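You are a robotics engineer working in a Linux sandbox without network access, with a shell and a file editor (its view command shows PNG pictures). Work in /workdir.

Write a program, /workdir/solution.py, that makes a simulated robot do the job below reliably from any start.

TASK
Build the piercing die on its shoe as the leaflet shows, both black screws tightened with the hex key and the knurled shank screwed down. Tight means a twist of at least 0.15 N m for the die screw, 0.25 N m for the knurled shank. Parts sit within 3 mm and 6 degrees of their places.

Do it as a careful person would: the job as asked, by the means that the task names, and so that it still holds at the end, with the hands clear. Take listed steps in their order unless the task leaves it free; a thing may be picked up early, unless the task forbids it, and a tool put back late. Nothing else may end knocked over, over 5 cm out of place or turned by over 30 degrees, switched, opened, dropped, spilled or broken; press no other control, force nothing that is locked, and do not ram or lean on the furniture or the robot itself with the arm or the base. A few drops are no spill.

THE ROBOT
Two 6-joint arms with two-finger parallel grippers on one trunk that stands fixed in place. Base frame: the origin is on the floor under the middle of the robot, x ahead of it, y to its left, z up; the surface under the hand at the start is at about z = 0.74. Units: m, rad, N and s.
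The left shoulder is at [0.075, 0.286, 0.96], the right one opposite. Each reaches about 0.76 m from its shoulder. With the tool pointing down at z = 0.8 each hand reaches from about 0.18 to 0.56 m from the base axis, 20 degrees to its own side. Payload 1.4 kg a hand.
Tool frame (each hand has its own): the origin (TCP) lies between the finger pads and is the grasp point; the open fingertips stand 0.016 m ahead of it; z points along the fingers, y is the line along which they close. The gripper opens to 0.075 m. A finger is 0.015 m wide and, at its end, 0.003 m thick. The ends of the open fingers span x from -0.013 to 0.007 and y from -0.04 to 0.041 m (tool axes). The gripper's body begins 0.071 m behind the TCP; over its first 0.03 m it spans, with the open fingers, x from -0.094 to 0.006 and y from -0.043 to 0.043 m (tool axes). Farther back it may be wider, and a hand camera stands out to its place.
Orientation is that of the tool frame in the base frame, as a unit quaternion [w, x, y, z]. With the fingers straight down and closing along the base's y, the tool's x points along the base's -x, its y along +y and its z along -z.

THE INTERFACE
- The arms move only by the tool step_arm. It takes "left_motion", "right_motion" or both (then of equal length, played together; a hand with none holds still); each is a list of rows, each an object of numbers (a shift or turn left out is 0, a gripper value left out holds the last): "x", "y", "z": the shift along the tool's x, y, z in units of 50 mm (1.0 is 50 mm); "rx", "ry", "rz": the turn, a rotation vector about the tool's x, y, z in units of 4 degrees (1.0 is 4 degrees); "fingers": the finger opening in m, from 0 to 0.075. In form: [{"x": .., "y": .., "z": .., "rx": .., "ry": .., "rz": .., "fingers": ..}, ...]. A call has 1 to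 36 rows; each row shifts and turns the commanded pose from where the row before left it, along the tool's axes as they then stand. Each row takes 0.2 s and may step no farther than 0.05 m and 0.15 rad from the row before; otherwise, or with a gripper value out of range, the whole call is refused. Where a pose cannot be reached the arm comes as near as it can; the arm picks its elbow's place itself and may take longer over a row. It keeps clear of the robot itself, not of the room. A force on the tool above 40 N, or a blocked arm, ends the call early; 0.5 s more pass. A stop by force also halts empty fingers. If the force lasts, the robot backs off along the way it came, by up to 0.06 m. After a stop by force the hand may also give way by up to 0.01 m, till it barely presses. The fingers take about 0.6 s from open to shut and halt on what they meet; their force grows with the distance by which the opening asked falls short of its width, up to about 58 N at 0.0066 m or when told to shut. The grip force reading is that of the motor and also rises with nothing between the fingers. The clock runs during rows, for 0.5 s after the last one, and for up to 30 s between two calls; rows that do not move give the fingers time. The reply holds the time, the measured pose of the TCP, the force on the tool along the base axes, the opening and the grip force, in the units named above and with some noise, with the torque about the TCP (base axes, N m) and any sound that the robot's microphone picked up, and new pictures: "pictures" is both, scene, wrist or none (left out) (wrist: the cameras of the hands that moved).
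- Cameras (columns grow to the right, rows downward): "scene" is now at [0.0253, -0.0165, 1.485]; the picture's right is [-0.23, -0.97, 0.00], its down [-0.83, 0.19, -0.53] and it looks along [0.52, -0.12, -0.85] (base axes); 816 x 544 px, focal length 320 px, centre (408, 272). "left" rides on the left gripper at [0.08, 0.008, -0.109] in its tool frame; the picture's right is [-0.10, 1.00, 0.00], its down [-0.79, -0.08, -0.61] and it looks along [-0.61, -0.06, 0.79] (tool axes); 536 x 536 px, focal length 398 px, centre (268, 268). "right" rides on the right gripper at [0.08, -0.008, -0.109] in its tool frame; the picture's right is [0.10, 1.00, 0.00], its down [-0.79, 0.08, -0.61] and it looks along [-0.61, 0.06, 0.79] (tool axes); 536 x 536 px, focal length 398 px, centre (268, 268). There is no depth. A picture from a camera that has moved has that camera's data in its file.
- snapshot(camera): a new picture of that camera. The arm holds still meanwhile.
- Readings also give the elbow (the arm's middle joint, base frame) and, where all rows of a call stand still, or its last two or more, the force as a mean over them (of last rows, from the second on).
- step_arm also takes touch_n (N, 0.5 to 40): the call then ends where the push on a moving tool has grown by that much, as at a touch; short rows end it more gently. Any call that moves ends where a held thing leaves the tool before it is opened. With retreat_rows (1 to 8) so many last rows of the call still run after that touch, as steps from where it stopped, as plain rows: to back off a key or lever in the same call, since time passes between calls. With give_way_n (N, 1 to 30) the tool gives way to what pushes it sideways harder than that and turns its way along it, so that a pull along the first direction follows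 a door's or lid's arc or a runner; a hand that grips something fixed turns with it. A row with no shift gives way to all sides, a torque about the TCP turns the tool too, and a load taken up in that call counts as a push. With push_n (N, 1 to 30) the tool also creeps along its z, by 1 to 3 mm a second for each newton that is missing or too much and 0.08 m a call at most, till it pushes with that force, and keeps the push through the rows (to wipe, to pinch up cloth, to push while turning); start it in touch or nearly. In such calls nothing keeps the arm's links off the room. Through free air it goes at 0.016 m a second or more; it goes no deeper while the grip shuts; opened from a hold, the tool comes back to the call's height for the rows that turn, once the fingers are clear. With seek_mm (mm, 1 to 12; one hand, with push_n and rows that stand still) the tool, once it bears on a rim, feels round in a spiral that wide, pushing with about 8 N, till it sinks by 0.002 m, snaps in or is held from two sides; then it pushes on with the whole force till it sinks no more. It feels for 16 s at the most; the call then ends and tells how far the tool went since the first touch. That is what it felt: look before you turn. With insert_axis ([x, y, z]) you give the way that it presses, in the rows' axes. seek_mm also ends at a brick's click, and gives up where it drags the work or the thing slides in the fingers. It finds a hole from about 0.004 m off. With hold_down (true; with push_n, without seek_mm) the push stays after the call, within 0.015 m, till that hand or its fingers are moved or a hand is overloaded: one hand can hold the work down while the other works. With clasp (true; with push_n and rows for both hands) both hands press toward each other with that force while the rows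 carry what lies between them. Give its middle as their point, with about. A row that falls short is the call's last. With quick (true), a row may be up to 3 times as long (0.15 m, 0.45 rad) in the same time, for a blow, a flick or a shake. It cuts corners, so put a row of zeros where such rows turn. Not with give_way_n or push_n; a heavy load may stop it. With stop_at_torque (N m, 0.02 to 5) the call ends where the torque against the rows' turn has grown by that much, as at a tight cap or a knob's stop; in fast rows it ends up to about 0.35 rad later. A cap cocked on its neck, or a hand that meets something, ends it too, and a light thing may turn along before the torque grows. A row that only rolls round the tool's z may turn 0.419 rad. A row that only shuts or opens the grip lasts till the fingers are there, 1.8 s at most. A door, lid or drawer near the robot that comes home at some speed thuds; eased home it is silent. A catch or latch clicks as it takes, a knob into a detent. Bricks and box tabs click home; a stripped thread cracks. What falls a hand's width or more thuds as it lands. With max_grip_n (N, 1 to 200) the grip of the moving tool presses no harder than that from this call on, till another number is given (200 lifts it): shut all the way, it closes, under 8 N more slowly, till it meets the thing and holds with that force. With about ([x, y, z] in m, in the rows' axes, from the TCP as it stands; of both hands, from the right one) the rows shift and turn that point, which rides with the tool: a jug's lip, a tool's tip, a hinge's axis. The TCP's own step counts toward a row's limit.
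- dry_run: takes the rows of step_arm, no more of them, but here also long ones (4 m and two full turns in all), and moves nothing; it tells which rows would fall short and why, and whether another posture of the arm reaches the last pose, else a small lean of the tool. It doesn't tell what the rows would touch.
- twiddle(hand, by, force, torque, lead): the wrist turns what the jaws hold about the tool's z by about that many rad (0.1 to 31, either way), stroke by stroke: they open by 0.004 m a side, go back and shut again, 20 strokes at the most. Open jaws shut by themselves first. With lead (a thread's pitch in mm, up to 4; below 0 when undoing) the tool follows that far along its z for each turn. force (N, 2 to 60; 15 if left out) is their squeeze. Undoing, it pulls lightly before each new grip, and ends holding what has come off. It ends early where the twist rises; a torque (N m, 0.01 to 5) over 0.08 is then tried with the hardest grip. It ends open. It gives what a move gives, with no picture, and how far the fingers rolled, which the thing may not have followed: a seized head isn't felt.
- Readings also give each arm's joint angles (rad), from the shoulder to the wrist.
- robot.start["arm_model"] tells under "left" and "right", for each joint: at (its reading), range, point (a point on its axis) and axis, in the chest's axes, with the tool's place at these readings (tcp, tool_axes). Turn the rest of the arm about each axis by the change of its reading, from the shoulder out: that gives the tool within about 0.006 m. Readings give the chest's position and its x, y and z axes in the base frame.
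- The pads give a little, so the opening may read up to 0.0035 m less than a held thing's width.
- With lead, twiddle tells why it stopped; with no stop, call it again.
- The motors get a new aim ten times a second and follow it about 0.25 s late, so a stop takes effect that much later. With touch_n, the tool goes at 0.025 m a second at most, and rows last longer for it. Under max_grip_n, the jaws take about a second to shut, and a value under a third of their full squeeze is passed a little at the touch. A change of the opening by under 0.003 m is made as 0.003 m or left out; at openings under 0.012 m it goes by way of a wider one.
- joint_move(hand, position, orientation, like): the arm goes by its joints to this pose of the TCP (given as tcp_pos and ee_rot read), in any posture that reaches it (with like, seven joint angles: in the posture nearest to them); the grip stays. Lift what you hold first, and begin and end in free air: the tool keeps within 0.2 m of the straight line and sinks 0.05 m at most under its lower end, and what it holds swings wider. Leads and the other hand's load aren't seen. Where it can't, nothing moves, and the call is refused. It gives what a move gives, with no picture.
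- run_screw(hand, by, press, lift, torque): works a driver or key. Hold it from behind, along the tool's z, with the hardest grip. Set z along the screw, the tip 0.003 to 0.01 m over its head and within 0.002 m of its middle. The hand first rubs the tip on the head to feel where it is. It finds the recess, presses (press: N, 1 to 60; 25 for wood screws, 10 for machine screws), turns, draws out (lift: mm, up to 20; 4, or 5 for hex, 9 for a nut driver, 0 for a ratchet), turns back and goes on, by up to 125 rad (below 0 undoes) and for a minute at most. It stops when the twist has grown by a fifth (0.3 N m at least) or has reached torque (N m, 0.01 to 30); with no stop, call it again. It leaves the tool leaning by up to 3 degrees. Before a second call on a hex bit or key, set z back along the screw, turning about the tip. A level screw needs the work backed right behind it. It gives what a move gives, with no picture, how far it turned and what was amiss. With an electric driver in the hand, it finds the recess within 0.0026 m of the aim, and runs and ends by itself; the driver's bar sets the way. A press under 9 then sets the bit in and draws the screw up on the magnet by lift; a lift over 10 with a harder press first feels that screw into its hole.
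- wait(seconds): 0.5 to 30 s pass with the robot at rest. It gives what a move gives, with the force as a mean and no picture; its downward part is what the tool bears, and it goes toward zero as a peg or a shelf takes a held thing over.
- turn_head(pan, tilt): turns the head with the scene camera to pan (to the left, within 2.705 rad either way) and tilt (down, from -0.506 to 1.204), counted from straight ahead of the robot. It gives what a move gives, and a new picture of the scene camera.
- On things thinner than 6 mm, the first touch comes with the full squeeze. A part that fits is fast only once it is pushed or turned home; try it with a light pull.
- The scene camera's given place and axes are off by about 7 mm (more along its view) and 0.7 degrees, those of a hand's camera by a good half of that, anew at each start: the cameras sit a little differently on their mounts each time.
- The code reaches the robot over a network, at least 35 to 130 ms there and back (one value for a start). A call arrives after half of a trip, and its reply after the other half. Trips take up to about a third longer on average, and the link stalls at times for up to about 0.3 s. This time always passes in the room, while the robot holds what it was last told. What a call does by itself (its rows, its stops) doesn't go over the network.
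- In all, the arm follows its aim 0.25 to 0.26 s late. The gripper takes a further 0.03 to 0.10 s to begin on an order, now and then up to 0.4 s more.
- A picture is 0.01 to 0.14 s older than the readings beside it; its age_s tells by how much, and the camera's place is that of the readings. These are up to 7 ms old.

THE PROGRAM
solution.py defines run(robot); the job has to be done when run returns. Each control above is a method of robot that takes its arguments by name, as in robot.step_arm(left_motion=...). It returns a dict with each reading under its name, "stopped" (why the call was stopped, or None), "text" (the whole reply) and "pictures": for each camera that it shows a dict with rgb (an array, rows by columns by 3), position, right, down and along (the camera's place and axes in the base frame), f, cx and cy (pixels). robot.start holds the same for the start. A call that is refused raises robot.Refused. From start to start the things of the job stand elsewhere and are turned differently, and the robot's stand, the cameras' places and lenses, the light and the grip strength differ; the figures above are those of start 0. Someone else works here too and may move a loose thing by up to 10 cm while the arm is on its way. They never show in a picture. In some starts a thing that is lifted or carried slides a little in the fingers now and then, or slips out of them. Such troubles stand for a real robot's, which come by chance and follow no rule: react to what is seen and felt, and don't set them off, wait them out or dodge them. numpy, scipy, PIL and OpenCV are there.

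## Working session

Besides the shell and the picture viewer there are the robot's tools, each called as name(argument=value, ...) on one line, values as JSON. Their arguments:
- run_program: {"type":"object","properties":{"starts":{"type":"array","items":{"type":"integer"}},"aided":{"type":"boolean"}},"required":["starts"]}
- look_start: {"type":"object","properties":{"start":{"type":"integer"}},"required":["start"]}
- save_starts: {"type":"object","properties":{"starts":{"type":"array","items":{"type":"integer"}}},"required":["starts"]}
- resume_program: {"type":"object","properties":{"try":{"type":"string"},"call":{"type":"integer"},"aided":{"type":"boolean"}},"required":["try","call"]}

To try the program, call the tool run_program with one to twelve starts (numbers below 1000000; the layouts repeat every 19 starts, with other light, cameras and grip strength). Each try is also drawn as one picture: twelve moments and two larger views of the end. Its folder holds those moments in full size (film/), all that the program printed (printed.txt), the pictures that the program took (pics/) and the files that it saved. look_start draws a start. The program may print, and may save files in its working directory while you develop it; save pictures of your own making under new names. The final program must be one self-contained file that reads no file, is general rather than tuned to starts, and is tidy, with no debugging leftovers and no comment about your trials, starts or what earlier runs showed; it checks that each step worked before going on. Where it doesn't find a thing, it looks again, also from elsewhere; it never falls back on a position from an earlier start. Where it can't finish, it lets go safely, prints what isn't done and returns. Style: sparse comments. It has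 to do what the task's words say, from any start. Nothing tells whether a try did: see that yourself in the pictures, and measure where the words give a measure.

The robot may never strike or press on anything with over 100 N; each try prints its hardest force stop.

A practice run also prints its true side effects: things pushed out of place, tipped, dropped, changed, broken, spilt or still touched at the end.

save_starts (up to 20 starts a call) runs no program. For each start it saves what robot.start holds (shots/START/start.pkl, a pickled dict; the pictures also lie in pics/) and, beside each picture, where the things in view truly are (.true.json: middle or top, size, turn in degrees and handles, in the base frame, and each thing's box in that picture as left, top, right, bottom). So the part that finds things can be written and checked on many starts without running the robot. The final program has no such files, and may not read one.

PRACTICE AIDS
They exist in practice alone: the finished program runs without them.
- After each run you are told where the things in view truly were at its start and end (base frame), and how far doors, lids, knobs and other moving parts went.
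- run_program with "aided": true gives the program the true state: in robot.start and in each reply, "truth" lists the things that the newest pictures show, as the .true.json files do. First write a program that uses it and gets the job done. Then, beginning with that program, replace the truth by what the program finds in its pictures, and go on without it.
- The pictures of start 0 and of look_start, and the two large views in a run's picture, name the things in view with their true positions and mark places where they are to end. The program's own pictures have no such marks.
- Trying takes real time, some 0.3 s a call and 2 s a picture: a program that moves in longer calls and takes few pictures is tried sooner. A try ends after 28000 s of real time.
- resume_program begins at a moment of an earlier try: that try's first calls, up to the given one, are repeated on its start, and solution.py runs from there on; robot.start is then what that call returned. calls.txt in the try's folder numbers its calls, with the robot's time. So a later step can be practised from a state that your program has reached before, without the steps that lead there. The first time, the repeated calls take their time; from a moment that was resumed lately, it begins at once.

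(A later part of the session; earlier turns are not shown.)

View /workdir/v/a.png

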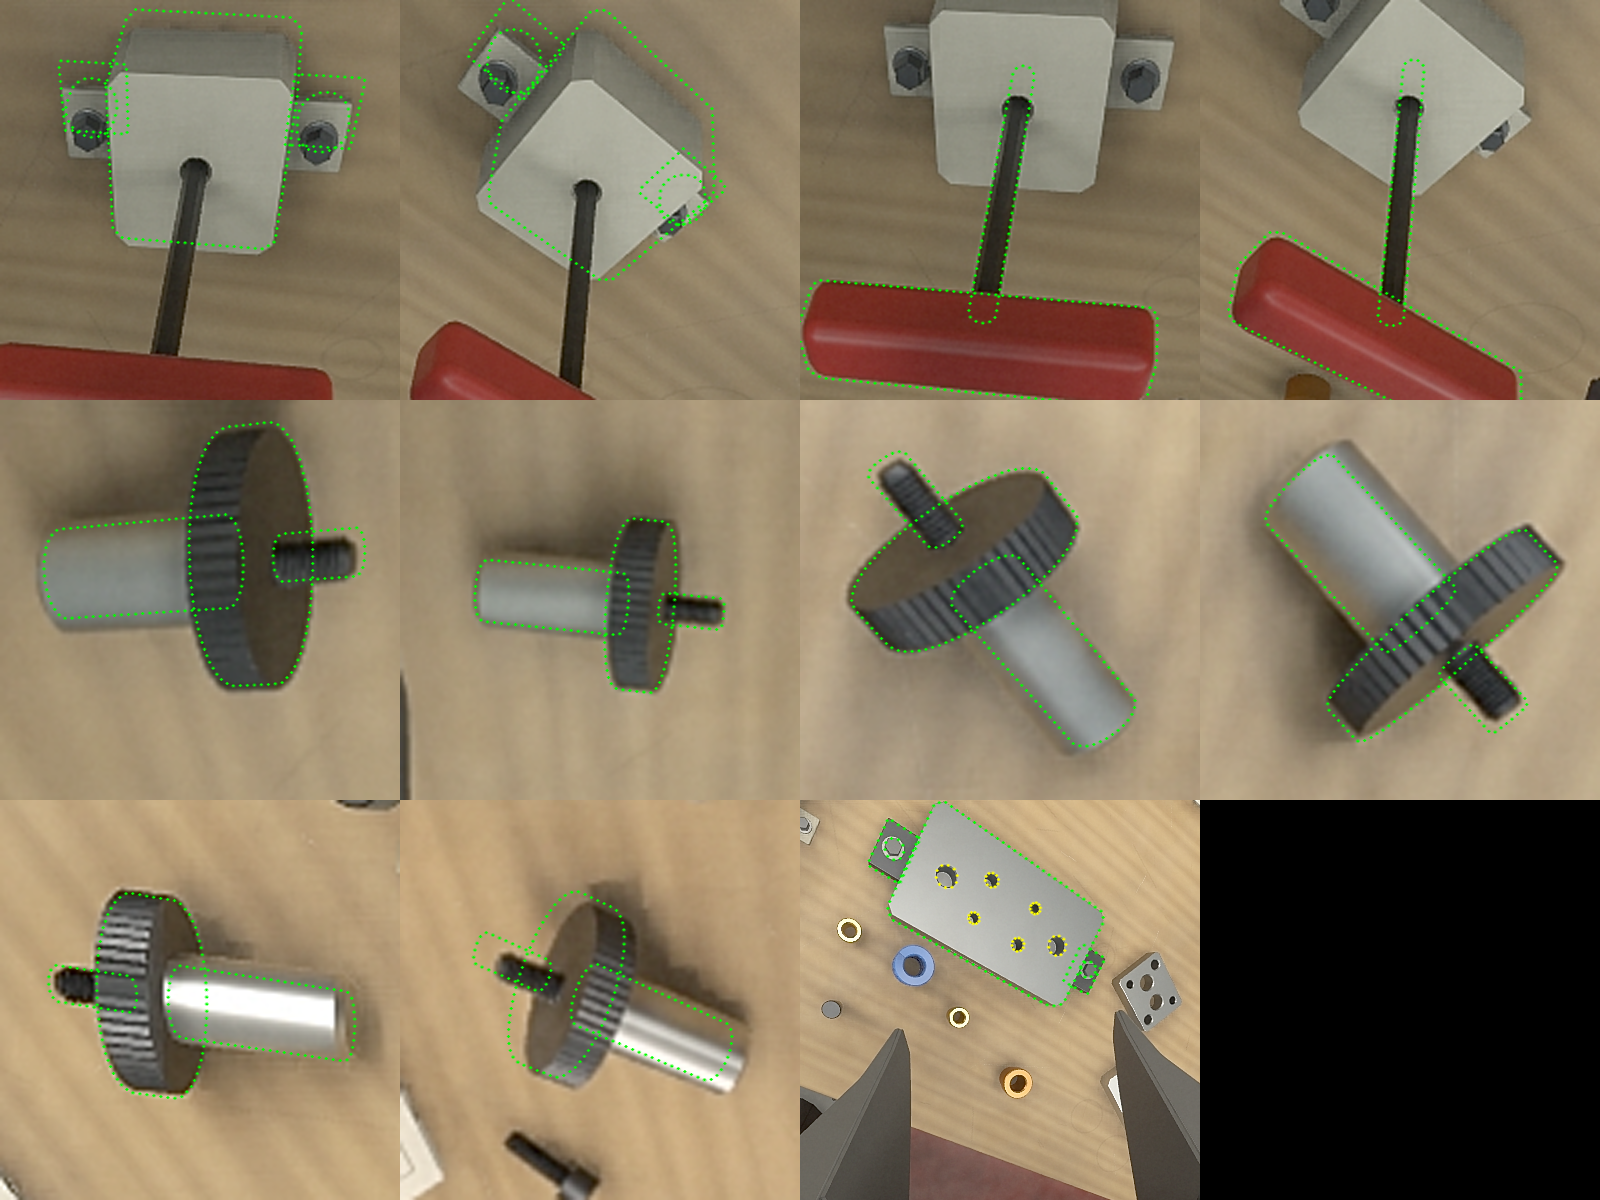

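```bash
cd /workdir; ls -la src dev runs; wc -l src/*.py
```

```text
dev:
total 492
drwxr-xr-x 3 agent agent   4096 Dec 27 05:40 .
drwxr-xr-x 9 agent agent   4096 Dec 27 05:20 ..
drwxr-xr-x 2 agent agent   4096 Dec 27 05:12 __pycache__
-rw-r--r-- 1 agent agent    506 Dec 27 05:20 build.py
-rw-r--r-- 1 agent agent 335546 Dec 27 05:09 cal.pkl
-rw-r--r-- 1 agent agent   1902 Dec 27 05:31 data.py
-rw-r--r-- 1 agent agent    328 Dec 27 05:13 f1.py
-rw-r--r-- 1 agent agent   1153 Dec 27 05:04 g1.py
-rw-r--r-- 1 agent agent   2025 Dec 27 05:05 g2.py
-rw-r--r-- 1 agent agent    797 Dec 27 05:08 g3.py
-rw-r--r-- 1 agent agent   1884 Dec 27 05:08 g4.py
-rw-r--r-- 1 agent agent   2268 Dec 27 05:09 g5.py
-rw-r--r-- 1 agent agent   3277 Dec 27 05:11 g6.py
-rw-r--r-- 1 agent agent   1278 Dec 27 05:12 g7.py
-rw-r--r-- 1 agent agent    694 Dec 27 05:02 k0.py
-rw-r--r-- 1 agent agent   2536 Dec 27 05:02 kin.py
-rw-r--r-- 1 agent agent  62717 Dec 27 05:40 lib.py
-rw-r--r-- 1 agent agent    422 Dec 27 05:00 mont.py
-rw-r--r-- 1 agent agent   1498 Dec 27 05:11 simple.py
-rw-r--r-- 1 agent agent    395 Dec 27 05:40 sub.py
-rw-r--r-- 1 agent agent   1117 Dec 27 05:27 t1.py
-rw-r--r-- 1 agent agent   1998 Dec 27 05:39 t2.py
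-rw-r--r-- 1 agent agent   1963 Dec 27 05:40 t3.py
-rw-r--r-- 1 agent agent   2943 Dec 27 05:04 vis0.py
-rw-r--r-- 1 agent agent    218 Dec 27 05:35 x_cal.py
-rw-r--r-- 1 agent agent   1187 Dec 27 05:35 x_common.py
-rw-r--r-- 1 agent agent    925 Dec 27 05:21 x_survey.py

runs:
total 108
drwxr-xr-x 27 agent agent 4096 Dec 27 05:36 .
drwxr-xr-x  9 agent agent 4096 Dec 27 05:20 ..
drwxr-xr-x  3 agent agent 4096 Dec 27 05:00 002_start1
drwxr-xr-x  4 agent agent 4096 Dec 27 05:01 003_start1
drwxr-xr-x  4 agent agent 4096 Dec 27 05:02 004_start1
drwxr-xr-x  4 agent agent 4096 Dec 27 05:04 005_start1
drwxr-xr-x  4 agent agent 4096 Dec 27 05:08 006_start1
drwxr-xr-x  4 agent agent 4096 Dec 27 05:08 006_start20
drwxr-xr-x  4 agent agent 4096 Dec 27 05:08 006_start39
drwxr-xr-x  4 agent agent 4096 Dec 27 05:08 006_start58
drwxr-xr-x  4 agent agent 4096 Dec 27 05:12 007_start58
drwxr-xr-x  4 agent agent 4096 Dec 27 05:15 008_start3
drwxr-xr-x  4 agent agent 4096 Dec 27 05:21 009_start2
drwxr-xr-x  4 agent agent 4096 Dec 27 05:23 010_start10
drwxr-xr-x  4 agent agent 4096 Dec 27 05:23 010_start11
drwxr-xr-x  4 agent agent 4096 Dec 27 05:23 010_start13
drwxr-xr-x  4 agent agent 4096 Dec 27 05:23 010_start16
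drwxr-xr-x  4 agent agent 4096 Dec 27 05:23 010_start2
drwxr-xr-x  4 agent agent 4096 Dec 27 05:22 010_start6
drwxr-xr-x  4 agent agent 4096 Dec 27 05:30 011_start17
drwxr-xr-x  4 agent agent 4096 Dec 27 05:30 011_start4
drwxr-xr-x  4 agent agent 4096 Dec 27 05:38 012_start11
drwxr-xr-x  4 agent agent 4096 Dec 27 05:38 012_start13
drwxr-xr-x  4 agent agent 4096 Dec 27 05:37 012_start16
drwxr-xr-x  4 agent agent 4096 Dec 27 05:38 012_start2
drwxr-xr-x  4 agent agent 4096 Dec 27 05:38 012_start25
drwxr-xr-x  4 agent agent 4096 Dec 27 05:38 012_start29

src:
total 88
drwxr-xr-x 2 agent agent  4096 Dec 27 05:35 .
drwxr-xr-x 9 agent agent  4096 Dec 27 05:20 ..
-rw-r--r-- 1 agent agent  2519 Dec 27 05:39 m0_geom.py
-rw-r--r-- 1 agent agent  7187 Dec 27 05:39 m1_arm.py
-rw-r--r-- 1 agent agent  2847 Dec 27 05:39 m2_view.py
-rw-r--r-- 1 agent agent  9525 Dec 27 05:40 m3_things.py
-rw-r--r-- 1 agent agent  5651 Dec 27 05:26 m4_edges.py
-rw-r--r-- 1 agent agent  5084 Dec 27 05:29 m4b_calib.py
-rw-r--r-- 1 agent agent  3724 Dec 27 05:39 m4c_scene.py
-rw-r--r-- 1 agent agent 12633 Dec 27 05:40 m4d_parts.py
-rw-r--r-- 1 agent agent  7042 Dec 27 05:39 m5_body.py
-rw-r--r-- 1 agent agent  6505 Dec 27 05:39 m6_survey.py
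  107 src/m0_geom.py
  153 src/m1_arm.py
   71 src/m2_view.py
  190 src/m3_things.py
  113 src/m4_edges.py
   97 src/m4b_calib.py
   75 src/m4c_scene.py
  219 src/m4d_parts.py
  146 src/m5_body.py
  123 src/m6_survey.py
 1294 total
```

```bash
cd /workdir; cat src/m0_geom.py src/m1_arm.py src/m2_view.py
```

```text
"""Builds the piercing die on its shoe.

Lengths are in mm. The world frame is the base frame with z = 0 on the bench top.
"""
from itertools import product

import cv2
import numpy as np
from scipy.optimize import least_squares
from scipy.spatial.transform import Rotation
import pickle, time, os  #dbg

cv2.setNumThreads(1)
rad = np.radians
norm = np.linalg.norm
BENCH = np.array([0, 0, 740.0])
UP = np.array([0, 0, 1.0])


class Trouble(Exception):
    """A step did not work out."""


LOG = []  #dbg
def note(*a):  #dbg
    with open('notes.txt', 'a') as f:  #dbg
        print(*[np.round(x, 2) if isinstance(x, (float, np.ndarray, np.floating)) else x for x in a], file=f)  #dbg
np.set_printoptions(precision=2, suppress=True, linewidth=170)  #dbg


# ---------------------------------------------------------------- geometry

def shift(x=0.0, y=0.0, z=0.0):
    return np.array([[1, 0, 0, x], [0, 1, 0, y], [0, 0, 1, z], [0, 0, 0, 1.0]])


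def rot_x(a):
    c, s = np.cos(a), np.sin(a)
    return np.array([[1, 0, 0, 0], [0, c, -s, 0], [0, s, c, 0], [0, 0, 0, 1]])


def rot_y(a):
    c, s = np.cos(a), np.sin(a)
    return np.array([[c, 0, s, 0], [0, 1, 0, 0], [-s, 0, c, 0], [0, 0, 0, 1]])


def rot_z(a):
    c, s = np.cos(a), np.sin(a)
    return np.array([[c, -s, 0, 0], [s, c, 0, 0], [0, 0, 1, 0], [0, 0, 0, 1]])


def frame(R, p):
    T = np.eye(4)
    T[:3, :3], T[:3, 3] = R, p
    return T


def inverse(T):
    return frame(T[:3, :3].T, -T[:3, 3] @ T[:3, :3])


def apply(T, points):
    return np.asarray(points) @ T[:3, :3].T + T[:3, 3]


def twist(x):
    """Pose from a shift and a rotation vector."""
    return frame(cv2.Rodrigues(np.array(x[3:6], float))[0], x[:3])


def untwist(T):
    return np.r_[T[:3, 3], Rotation.from_matrix(T[:3, :3]).as_rotvec()]


def adjoint(T):
    A = np.zeros((6, 6))
    A[:3, :3] = A[3:, 3:] = T[:3, :3]
    A[:3, 3:] = np.cross(T[:3, 3], T[:3, :3], axisb=0, axisc=0)
    return A


def flat(x, y, yaw=0.0, z=0.0):
    return shift(x, y, z) @ rot_z(yaw)


def yaw_of(T):
    return np.arctan2(T[1, 0], T[0, 0])


def wrap(a, period=2 * np.pi):
    return (a + period / 2) % period - period / 2


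def unit(v):
    return v / np.maximum(norm(v, axis=-1, keepdims=True), 1e-9)


def blend(A, B, t):
    return A @ twist(untwist(inverse(A) @ B) * t)


DOWN = np.diag([-1.0, 1, -1, 1])


def pointing(heading, tilt):
    """Tool turned down, its fingers leaning by tilt toward heading, the camera on the other side."""
    return rot_z(heading) @ rot_y(-tilt) @ DOWN


# ---------------------------------------------------------------- arms

WRIST = np.array([44, 0, 166.3])
UPPER, FORE, CRANK = 264.0, np.hypot(245, 60), np.arctan2(245, 60)
JOINT_AXES = (2, 1, 1, 1, 0, 2)
LINK_MASS = np.array([0, 1.0, 0.8, 0.4, 0, 0.9])
# Slices of a finger along the tool's z: (z, lowest x, thickness). Its straight edge is at x = 7.
FINGER = np.array([(16, -3, 3), (0, -19, 6.5), (-20, -38, 14), (-35, -56, 24), (-45, -76, 33), (-60, -94, 36)])
# An arm's errors: joint zeros, sag of joints 2 to 5, backlash of joint 1, shoulder pose, camera pose.
ZERO, SAG, LASH, MOUNT, CAMERA = slice(0, 6), slice(6, 10), 10, slice(11, 17), slice(17, 23)
ERROR_MEAN = np.r_[np.zeros(6), rad([0.05, 0.22, 0.4, 1.5]), rad(0.06), 0, 0, 2, 0, rad(-0.55), np.zeros(7)]
ERROR_SPREAD = np.r_[rad([1.8] * 6), rad([0.1, 0.15, 0.4, 0.8]), rad(0.03),
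                     5, 5, 5, rad([0.4, 0.4, 0.01]), 5, 5, 5, rad([0.6] * 3)]


class Arm:
    """Kinematics of one arm, with a model of how its true pose differs from its readings."""

    def __init__(self, name, start):
        self.name = name
        self.side = 1 if name == 'left' else -1
        self.base = np.array([60, 300.0 * self.side, 220])
        swing = sorted((2.583 * self.side, -3.019 * self.side))
        self.low = np.array([swing[0], -1.536, 0.45, -1.536, -1.536, -2.059])
        self.high = np.array([swing[1], 2.059, 2.95, 1.536, 1.536, 2.059])
        self.error = ERROR_MEAN.copy()
        self.slack = 0.0
        self.q = self.wood = None
        self.read(start)
        self.command = self.reading
        self.opening = self.width
        self.mount = inverse(self.reading) @ camera_frame(start['pictures'][name])

    def read(self, reply):
        w, x, y, z = reply[self.name + '_ee_rot']
        self.reading = frame(Rotation.from_quat([x, y, z, w]).as_matrix(),
                             1000 * np.array(reply[self.name + '_tcp_pos']) - BENCH)
        self.force = np.array(reply[self.name + '_contact_force'])
        self.torque = np.array(reply[self.name + '_ft_torque'])
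        self.width = 1000 * reply[self.name + '_gripper_width']
        q = self.solve(self.reading, clamp=True)
        if self.q is not None:
            self.slack = np.clip(self.slack - (q[0] - self.q[0]) / ERROR_MEAN[LASH], -1, 1)
        self.q = q

    def chain(self, q):
        """Frames of the six joints and of the tool."""
        frames = [shift(*self.base) @ rot_z(q[0])]
        for step in (shift(20) @ rot_y(q[1]), shift(z=UPPER) @ rot_y(q[2] - np.pi / 2),
                     shift(245, 0, 60) @ rot_y(q[3] - np.pi / 2), shift(z=-74) @ rot_x(q[4]),
                     rot_z(q[5]), DOWN @ shift(*WRIST)):
            frames.append(frames[-1] @ step)
        return np.array(frames)

    def solve(self, T, clamp=False):
        """Joint angles for a pose, None where it is too far."""
        w = T[:3, 3] - T[:3, :3] @ WRIST - self.base
        swing = np.arctan2(w[1], w[0])
        M = rot_z(-swing) @ T @ DOWN
        pitch = np.arctan2(M[0, 2], M[2, 2])
        r, z = np.hypot(w[0], w[1]) - 20 + 74 * np.sin(pitch), w[2] + 74 * np.cos(pitch)
        c = (r * r + z * z - UPPER ** 2 - FORE ** 2) / (2 * UPPER * FORE)
        if abs(c) > 1 and not clamp:
            return None
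        bend = np.arccos(np.clip(c, -1, 1))
        shoulder = np.arctan2(r, z) - np.arctan2(FORE * np.sin(bend), UPPER + FORE * np.cos(bend))
        elbow = bend - CRANK + np.pi / 2
        return np.array([swing, shoulder, elbow, pitch - shoulder - elbow + np.pi,
                         np.arcsin(np.clip(-M[1, 2], -1, 1)), np.arctan2(M[1, 0], M[1, 1])])

    def load(self, q):
        """Gravity's torque on each joint in N m."""
        F = self.chain(q)
        p = F[:, :3, 3]
        centres = np.array([p[0], (p[1] + p[2]) / 2, (p[2] + p[3]) / 2, p[4], p[4], p[5] - 46 * F[5, :3, 2]])
        mass = np.cumsum(LINK_MASS[::-1])[::-1]
        lever = np.cumsum((centres * LINK_MASS[:, None])[::-1], 0)[::-1] - mass[:, None] * p[:6]
        axes = F[range(6), :3, JOINT_AXES]
        return 0.0098 * (lever[:, 0] * axes[:, 1] - lever[:, 1] * axes[:, 0])

    def deflection(self, load, slack):
        d = self.error[ZERO].copy()
        d[1:5] += self.error[SAG] * load[1:5]
        d[0] += self.error[LASH] * slack
        return d

    def stand(self):
        return shift(*self.base) @ twist(self.error[MOUNT]) @ shift(*-self.base)

    def true_chain(self, q, slack):
        return self.stand() @ self.chain(q + self.deflection(self.load(q), slack))

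    @property
    def pose(self):
        return self.true_chain(self.q, self.slack)[6]

    @property
    def eye(self):
        """The camera's pose in the tool frame."""
        return self.mount @ twist(self.error[CAMERA])

    def joints_for(self, T, clamp=False):
        """The joint readings at which the tool is truly at T."""
        q = self.solve(inverse(self.stand()) @ T, clamp)
        if q is None:
            return None
        return q - self.deflection(self.load(q - self.deflection(self.load(q), 0)), 0)

    def nearest(self, T):
        """The pose itself, or what the arm makes of it where it is out of reach."""
        if self.margin(T) >= 0:
            return T
        return self.true_chain(np.clip(self.joints_for(T, True), self.low, self.high), 0)[6]

    def margin(self, T):
        """How far the joints stay from their limits at T, in rad."""
        q = self.solve(inverse(self.stand()) @ T)
        if q is None:
            return -1.0
        q = q - self.error[ZERO]
        return min((q - self.low).min(), (self.high - q).min())

    def camera_jacobian(self, q, slack):
        """The camera's pose, and its motion in its own frame for a change of each error."""
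        F = self.true_chain(q, slack)
        camera = F[6] @ self.eye
        back = inverse(camera)
        joints = np.array([adjoint(back @ F[i])[:, 3 + JOINT_AXES[i]] for i in range(6)]).T
        return camera, np.c_[joints, joints[:, 1:5] * self.load(q)[1:5], joints[:, 0] * slack,
                             adjoint(back @ shift(*self.base)), np.eye(6)]

    def around(self, swing, radius, z, tilt=0.0, roll=0.0):
        """Tool pose in cylinder coordinates about the shoulder; angles in degrees."""
        return (flat(*self.base[:2], rad(swing)) @ shift(radius, 0, z) @ rot_y(-rad(tilt))
                @ rot_z(rad(roll)) @ DOWN)

    def arc(self, A, B):
        """Poses from A to B that swing about the shoulder and turn each wrist joint evenly."""
        ends = []
        for T in (A, B):
            q = self.solve(T, clamp=True)
            local = apply(rot_z(-q[0]), T[:3, 3] - self.base)
            ends.append(np.r_[local, q[0], q[1] + q[2] + q[3] - np.pi, q[4], q[5]])
        change = ends[1] - ends[0]
        count = int(max(norm(change[:3]) + 500 * abs(change[3]), 300 * abs(change[3:]).sum()) / 25) + 1
        path = []
        for t in np.arange(1, count + 1) / count:
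            x, y, z, swing, pitch, lean, roll = ends[0] + t * change
            path.append(shift(*self.base) @ rot_z(swing) @ shift(x, y, z) @ rot_y(pitch) @ rot_x(lean)
                        @ rot_z(roll) @ DOWN)
        return path


# ---------------------------------------------------------------- pictures

def camera_frame(picture):
    u, _, v = np.linalg.svd(np.c_[picture['right'], picture['down'], picture['along']])
    return frame(u @ v, 1000 * np.array(picture['position']) - BENCH)


def sample(image, pixels):
    """Bilinear look-up at an array of (column, row)."""
    points = np.asarray(pixels, np.float32).reshape(-1, 2)
    count = len(points)
    grid = np.zeros((-(-count // 1024) * 1024 or 1024, 2), np.float32)
    grid[:count] = points
    values = cv2.remap(image, grid.reshape(-1, 1024, 2), None, cv2.INTER_LINEAR)
    return values.reshape(len(grid), *image.shape[2:])[:count].reshape(*np.shape(pixels)[:-1], *image.shape[2:])


class View:
    """A picture with its camera's pose; that of a hand camera follows the arm's calibration."""

    def __init__(self, picture, arm=None):
        self.rgb = np.ascontiguousarray(picture['rgb'])
        self.f = picture['f']
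        self.centre = np.array([picture['cx'], picture['cy']]) - 0.5
        self.arm = arm
        self.pose = camera_frame(picture)
        if arm:
            self.q, self.slack, self.width = arm.q, arm.slack, arm.width
        self.update()

    def update(self):
        self.free = np.zeros(self.rgb.shape[:2], np.uint8)
        self.free[2:-2, 2:-2] = 1
        if self.arm:
            self.tool = self.arm.true_chain(self.q, self.slack)[6]
            self.pose = self.tool @ self.arm.eye
            self.hide_fingers()

    def hide_fingers(self):
        for side in (-1, 1):
            slices = [[(x, side * (self.width / 2 + y), z) for x, y in ((7, 0), (7, thick), (low, 0))]
                      for z, low, thick in FINGER]
            for a, b in zip(slices, slices[1:]):
                self.hide(apply(self.tool, a + b), 4)
        self.hide(apply(self.tool, list(product((7,), (-150, 150), (-54, -105)))), 4)

    def hide(self, points, border=2):
        local = apply(inverse(self.pose), points)
        if (local[:, 2] > 5).all():
            hull = cv2.convexHull(np.round(self.pixels(local)).astype(np.int32))
            cv2.fillConvexPoly(self.free, hull, 0)
            cv2.polylines(self.free, [hull], True, 0, 2 * border)

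    def pixels(self, local):
        return local[..., :2] / np.maximum(local[..., 2:], 1) * self.f + self.centre

    def project(self, points):
        return self.pixels(apply(inverse(self.pose), points))

    def on_plane(self, pixels, z):
        rays = (np.asarray(pixels) - self.centre) / self.f @ self.pose[:3, :2].T + self.pose[:3, 2]
        return self.pose[:3, 3] + rays * (z - self.pose[2, 3]) / np.minimum(rays[..., 2:], -1e-3)

    def shows(self, pixels):
        return sample(self.free, pixels) > 0

    @property
    def image(self):
        return cv2.GaussianBlur(self.rgb.astype(np.float32), (0, 0), 0.7)
```

```bash
cd /workdir; cat src/m3_things.py src/m4_edges.py
```

```text
# ---------------------------------------------------------------- things

COLOURS = ['steel', 'black', 'brass', 'bronze', 'blue', 'grey', 'bright', 'hole', 'cream', 'red']


def ring(x, y, z, radius, count=24):
    """Points on a level circle and their tangents."""
    a = np.arange(count) * 2 * np.pi / count
    return np.c_[x + radius * np.cos(a), y + radius * np.sin(a), z + 0 * a], np.c_[-np.sin(a), np.cos(a), 0 * a]


def polygon(corners, step):
    """Points along a closed polygon and their tangents."""
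    sides = np.roll(corners, -1, 0) - corners
    ends = np.r_[0, np.cumsum(norm(sides, axis=1))]
    count = max(int(ends[-1] / step), 8)
    at = (np.arange(count) + 0.5) * ends[-1] / count
    i = np.searchsorted(ends, at) - 1
    tangents = unit(sides[i])
    return corners[i] + tangents * (at - ends[i])[:, None], tangents


class Solid:
    """An upright cylinder (one size) or slab with cut corners (two sizes), from z0 to z1."""

    def __init__(self, z0, z1, size, colour, corner=0.0, chamfer=0.6, at=np.eye(4)):
        self.round = np.isscalar(size)
        self.half = np.r_[np.ones(2) * size, z1 - z0] / 2
        self.pose = at @ shift(z=(z0 + z1) / 2)
        self.colour, self.corner, self.chamfer = colour, corner, chamfer
        h = self.half[2]
        self.vertices = np.vstack([self.section(z, inset) for z, inset in
                                   ((-h, chamfer), (chamfer - h, 0), (h - chamfer, 0), (h, chamfer))])

    def section(self, z, inset=0.0):
        a, b = self.half[:2] - inset
        if self.round:
            return apply(self.pose, ring(0, 0, z, a)[0])
        c = max(self.corner, 0.1)
        half = np.array([(a, b - c), (a - c, b), (c - a, b), (-a, b - c)])
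        return apply(self.pose, np.c_[np.vstack([half, -half]), np.full(8, z)])

    def surface(self, step):
        """Points on the solid, and their normals times the area that each stands for."""
        a, b, h = self.half
        levels = max(round(2 * h / step), 2)
        points, normals = [], []
        for z in ((np.arange(levels) + 0.5) / levels * 2 - 1) * h:
            around, tangents = polygon(self.section(z), step)
            points.append(around)
            normals.append(np.cross(tangents, self.pose[:3, 2]) * norm(np.diff(around, axis=0), axis=1).max() * 2 * h / levels)
        fine = min(step * 0.7, a / 2.6)
        x, y = np.meshgrid(*(np.arange(0.5 - round(w / fine), round(w / fine)) * w / round(w / fine) for w in (a, b)))
        inside = np.hypot(x, y) < a if self.round else abs(x) + abs(y) < a + b - self.corner
        for s in (-1, 1):
            points.append(apply(self.pose, np.c_[x[inside], y[inside], np.full(inside.sum(), s * h)]))
            normals.append(np.tile(s * self.pose[:3, 2] * 4 * a * b / x.size, (inside.sum(), 1)))
        return np.vstack(points), np.vstack(normals)


class Shape:
    """Solids, and the mouths (x, y, z, radius) of the holes in their top faces."""

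    def __init__(self, solids, holes=()):
        self.solids, self.holes = solids, np.reshape(holes, (-1, 4))
        self.vertices = np.vstack([s.vertices for s in solids])
        self.height = self.vertices[:, 2].max()
        self.radius = norm(self.vertices[:, :2], axis=1).max()
        self.round = all(s.round for s in solids)
        self.skin = np.vstack([polygon(s.section(z), 8 + self.radius / 10)[0] for s in solids
                               for z in np.linspace(-s.half[2], s.half[2], 2 + int(s.half[2] / 8))])
        faces = [s.surface(1.6 + (self.radius + self.height / 4) / 14) for s in solids]
        self.points, self.normals = (np.vstack(column) for column in zip(*faces))
        self.colours = np.repeat([COLOURS.index(s.colour) for s in solids], [len(f[0]) for f in faces])
        for x, y, z, radius in self.holes:
            mouth = (norm(self.points[:, :2] - (x, y), axis=1) < radius) & (self.normals[:, 2] != 0)
            self.colours[mouth] = COLOURS.index('hole')


def turned(*steps, bore=0):
    """A round part from its (length, diameter, colour) steps, foot first."""
    levels = np.cumsum([0] + [step[0] for step in steps])
    solids = [Solid(z0, z1, d, colour) for z0, z1, (_, d, colour) in zip(levels, levels[1:], steps)]
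    return Shape(solids, [(0, 0, levels[-1], bore / 2)] if bore else ())


def drilled(size, corner, height, colour, holes, extras=()):
    return Shape([Solid(0, height, size, colour, corner, 0.3), *extras], [(x, y, height, r) for x, y, r in holes])


def clamps(x, size, height, colour):
    return [solid for s in (-1, 1) for solid in (Solid(0, height, size, colour, at=shift(s * x)),
                                                 Solid(height, height + 7, 15, colour, at=shift(s * x)))]


PINS, SCREWS = ((-23, 18), (23, -18)), ((23, 18), (-23, -18))
PILLARS, PUNCHES = ((-58, 0), (58, 0)), ((-12.5, 0), (12.5, 0))
RACK_HOLES = ((-75, 55, 8.4), (-25, 55, 8.4), (25, 55, 5.4), (75, 55, 5.4), (-75, 0, 5.4), (-25, 0, 5.4),
              (25, 0, 4), (75, 0, 4), (-50, -55, 4.4), (0, -55, 8.4), (50, -55, 8.4))


def holes(places, radius):
    return [(x, y, radius) for x, y in places]


SHAPES = {
    'shoe': drilled((180, 100), 6, 25, 'grey', holes(PILLARS, 9) + holes(PINS, 5.9) + holes(SCREWS, 4.85),
                    clamps(104, (28, 40), 8, 'grey')),
    'rack': drilled((200, 165), 4, 25, 'cream', RACK_HOLES, clamps(111, (22, 22), 5, 'cream')),
    'block': drilled((68, 56), 3, 16, 'grey', holes(PINS, 6.1) + holes(SCREWS, 4.9) + holes(PUNCHES, 9.1)),
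    'plate': drilled((160, 50), 5, 18, 'bright', holes(PILLARS, 13.1) + holes(PUNCHES, 6.1) + [(0, 0, 5.1)]),
    'pin': turned((35, 10, 'steel')),
    'button': turned((16, 16, 'brass'), (9, 19, 'brass'), bore=10.5),
    'screw': turned((21, 8, 'black'), (8, 13, 'black')),
    'pillar': turned((110, 16, 'steel')),
    'spring': turned((50, 32, 'blue'), bore=18),
    'bush': turned((18, 24, 'bronze'), (9, 30, 'bronze'), bore=17),
    'punch': turned((40, 10, 'steel'), (7, 14, 'black')),
    'shank': turned((16, 8, 'black'), (10, 44, 'black'), (37, 16, 'steel')),
    'stand': Shape([Solid(0, 35, (50, 50), 'cream', 3, 0.3), *clamps(35, (20, 20), 4, 'cream')]),
    'key': Shape([Solid(0, 100, 6.6, 'black'), Solid(100, 118, (80, 18), 'red', 2, 2)]),
    'leaflet': Shape([Solid(-4, 290, (14, 444), 'cream', at=shift(1) @ rot_y(0.36)),
                      Solid(0, 265, (110, 444), 'cream', at=shift(150)), Solid(0, 2, (200, 444), 'cream', at=shift(94))]),
    'trunk': Shape([Solid(125, 158, (240, 840), 'grey', at=shift(32)), Solid(150, 800, 110, 'grey'),
                    *[Solid(150, 260, 120, 'grey', at=shift(60, y)) for y in (-300, 300)]]),
}


PARTS = {'pin': 2, 'block': 1, 'button': 2, 'screw': 2, 'pillar': 2, 'spring': 2, 'plate': 1, 'bush': 2, 'punch': 2,
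         'shank': 1}
# How far from upright a part comes to rest on a flat top, in degrees.
RESTS = {'pin': (0, 90), 'block': (0,), 'button': (0, 85, 180), 'screw': (81, 180), 'pillar': (90,),
         'spring': (0, 90), 'plate': (0,), 'bush': (0, 81, 180), 'punch': (0, 87), 'shank': (108,)}


def resting(kind, tilt):
    """Pose of a part that rests at the origin."""
    T = rot_y(rad(tilt)) @ shift(z=-SHAPES[kind].height / 2)
    return shift(z=-apply(T, SHAPES[kind].vertices)[:, 2].min()) @ T


class Thing:
    def __init__(self, kind, pose):
        self.kind, self.shape, self.pose = kind, SHAPES[kind], pose

    @property
    def middle(self):
        return apply(self.pose, UP * self.shape.height / 2)


class Obstacles:
    """Distances to the solids of some things."""

    def __init__(self, things):
        solids = [(t.pose @ s.pose, s) for t in things for s in t.shape.solids]
        self.back = np.array([inverse(T)[:3] for T, _ in solids]).reshape(-1, 3, 4)
        self.half = np.array([s.half for _, s in solids]).reshape(-1, 3, 1)
        self.round = np.array([s.round for _, s in solids], bool)

    def each(self, points, chosen=slice(None)):
        back, half, is_round = self.back[chosen], self.half[chosen], self.round[chosen]
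        local = abs(back[:, :, :3] @ points.T + back[:, :, 3:])
        local[is_round, 0] = np.hypot(local[is_round, 0], local[is_round, 1])
        local[is_round, 1] = 0
        local -= half
        return np.where(local.max(1) > 0, np.sqrt((np.maximum(local, 0) ** 2).sum(1)), local.max(1))

    def distance(self, points, horizon=30.0):
        """Distance of each point to the nearest solid, up to the horizon."""
        centre = points.mean(0)
        near = self.each(centre[None])[:, 0] < norm(points - centre, axis=1).max() + horizon
        return self.each(points, near).min(0, initial=horizon)

    def hidden(self, points, eye):
        """Which points lie behind a solid, seen from the eye."""
        start = self.back[:, :, :3] @ points.T + self.back[:, :, 3:]
        ray = self.back[:, :, :3] @ unit(eye - points).T
        ray[abs(ray) < 1e-9] = 1e-9
        half = self.half - 0.9
        a, b = (-half - start) / ray, (half - start) / ray
        enter, leave = np.minimum(a, b), np.maximum(a, b)
        s, r = start[self.round, :2], ray[self.round, :2]
        square = (r * r).sum(1)
        nearest = -(s * r).sum(1) / square
        room = nearest ** 2 - ((s * s).sum(1) - half[self.round, 0] ** 2) / square
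        chord = np.where(room > 0, np.sqrt(abs(room)), -1)
        enter[self.round, 0], leave[self.round, 0] = nearest - chord, nearest + chord
        return (np.maximum(enter.max(1), 0) < np.minimum(leave.min(1), norm(eye - points, axis=1))).any(0)


# ---------------------------------------------------------------- edge fitting

def edge_points(view, thing, pose, others):
    """Points and tangents, in the thing's frame, of the edges that the view should show."""
    to_camera = inverse(view.pose) @ pose
    eye = inverse(to_camera)[:3, 3]
    shape = thing.shape
    step = max(4 * norm(eye) / view.f, shape.radius / 22)
    lines = []
    if shape.round or thing.kind == 'key':
        for solid in shape.solids:
            hull = cv2.convexHull(view.pixels(apply(to_camera, solid.vertices)).astype(np.float32), returnPoints=False)
            lines.append(polygon(solid.vertices[hull[:, 0]], step))
    if thing.kind != 'key':
        top = shape.solids[-1 if shape.round else 0]
        if eye[2] > shape.height + 0.2 * norm(eye):
            lines.append(polygon(top.section(top.half[2], top.chamfer), step))
            lines += [ring(*hole, 20) for hole in shape.holes]
    if not lines:
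        return np.zeros((0, 3)), np.zeros((0, 3))
    points, tangents = (np.vstack(column) for column in zip(*lines))
    world = apply(pose, points)
    seen = view.shows(view.project(world))
    seen &= ~Obstacles([Thing(thing.kind, pose), *others]).hidden(world, view.pose[:3, 3])
    return points[seen], tangents[seen]


def find_edges(image, pixels, normals, reach):
    """Offset along each normal to the strongest edge nearby, and its strength."""
    s = np.arange(-reach - 1, reach + 1.01, 0.5)
    profile = sample(image, pixels[:, None] + s[:, None] * normals[:, None])
    slope, s = norm(profile[:, 2:] - profile[:, :-2], axis=2), s[1:-1]
    k = np.argmax((slope * np.exp(-0.5 * (s / reach) ** 2))[:, 1:-1], 1) + 1
    a, b, c = (slope[np.arange(len(k)), k + j] for j in (-1, 0, 1))
    return s[k] + 0.5 * np.clip(0.5 * (a - c) / np.minimum(a - 2 * b + c, -1e-6), -1, 1), b


class Fit:
    """A thing's pose fitted to edges in some views.

    The pose moves along the columns of freedom (twists in the thing's frame, each as long as its
    expected error). Gives the share of edge points that were matched, and the information gained.
    """

    def __init__(self, views, thing, pose, freedom, others=(), reaches=(6, 4, 2, 2)):
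        moved = np.zeros(freedom.shape[1])
        self.pose, self.share, self.count, self.information = pose, 0.0, 0, np.zeros((6, 6))
        images = [view.image for view in views]
        for reach in reaches:
            terms = [self.match(view, image, thing, others, reach) for view, image in zip(views, images)]
            J, offsets, strength = (np.concatenate(column) for column in zip(*terms))
            self.count = len(offsets)
            if self.count < 12:
                self.share = 0.0
                return
            A, step = J @ freedom, np.zeros_like(moved)
            for scale in (reach / 1.5, reach / 3, reach / 5, reach / 5):
                weights = np.clip(strength / 6 - 0.4, 0, 1) / (scale ** 2 + (offsets - A @ step) ** 2) / 4
                step = np.linalg.solve(A.T * weights @ A + np.eye(len(step)), A.T * weights @ offsets - moved)
            moved += step
            self.pose = self.pose @ twist(freedom @ step)
            self.share = np.mean((abs(offsets - A @ step) < 0.8) & (strength > 4))
            self.information = J.T * weights @ J
        self.moved = moved

    def match(self, view, image, thing, others, reach):
        points, tangents = edge_points(view, thing, self.pose, others)
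        T = inverse(view.pose) @ self.pose
        local = apply(T, points)
        pixels = view.pixels(local)
        along = unit(view.pixels(apply(T, points + 0.1 * tangents)) - pixels)
        normals = np.c_[-along[:, 1], along[:, 0]]
        offsets, strength = find_edges(image, pixels, normals, reach)
        depth = np.maximum(local[:, 2:], 1)
        pull = np.c_[normals, -(normals * local[:, :2] / depth).sum(1)] * view.f / depth @ T[:3, :3]
        return np.c_[pull, np.cross(points, pull)], offsets, strength


def freedom(pose, *motions):
    """Twists in a thing's frame for motions in the world: (direction, size) or (axis, size, point)."""
    columns = [np.r_[np.multiply(m[0], m[1]), 0, 0, 0] if len(m) == 2
               else m[1] * np.r_[np.cross(m[2], m[0]), m[0]] for m in motions]
    return adjoint(inverse(pose)) @ np.array(columns).T


def sliding(thing, pose, mm, angle, lift=0.01):
    middle = apply(pose, UP * thing.shape.height / 2)
    return freedom(pose, ((1, 0, 0), mm), ((0, 1, 0), mm), (UP, lift), (UP, angle, middle))


def loose(mm, angle):
    return np.diag([mm] * 3 + [angle] * 3)


def register(view, thing, others, span):
    """Fits the pose of a big thing that may lie span pixels from where it is expected."""
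    if span < 8:
        return Fit([view], thing, thing.pose, loose(3, 0.015), others, (span, 3, 2, 2))
    image = view.image
    slope = np.sqrt((cv2.Sobel(image, -1, 1, 0) ** 2 + cv2.Sobel(image, -1, 0, 1) ** 2).sum(2))
    slope = cv2.GaussianBlur(np.minimum(slope, 100), (0, 0), 2) * view.free
    offsets = np.mgrid[-span:span + 1:2, -span:span + 1:2].reshape(2, -1).T
    fits = []
    for turn in (0, -0.05, 0.05) if span > 25 else (0,):
        pose = thing.pose @ rot_z(turn)
        points = edge_points(view, thing, pose, others)[0]
        if len(points):
            best = offsets[sample(slope, view.project(apply(pose, points)) + offsets[:, None]).mean(1).argmax()]
            pose = shift(*view.pose[:3, :2] @ best * apply(inverse(view.pose), pose[:3, 3])[2] / view.f) @ pose
        fits.append(Fit([view], thing, pose, loose(15, 0.05), others, (8, 6, 4, 3, 2, 2)))
    return max(fits, key=lambda fit: fit.share)
```

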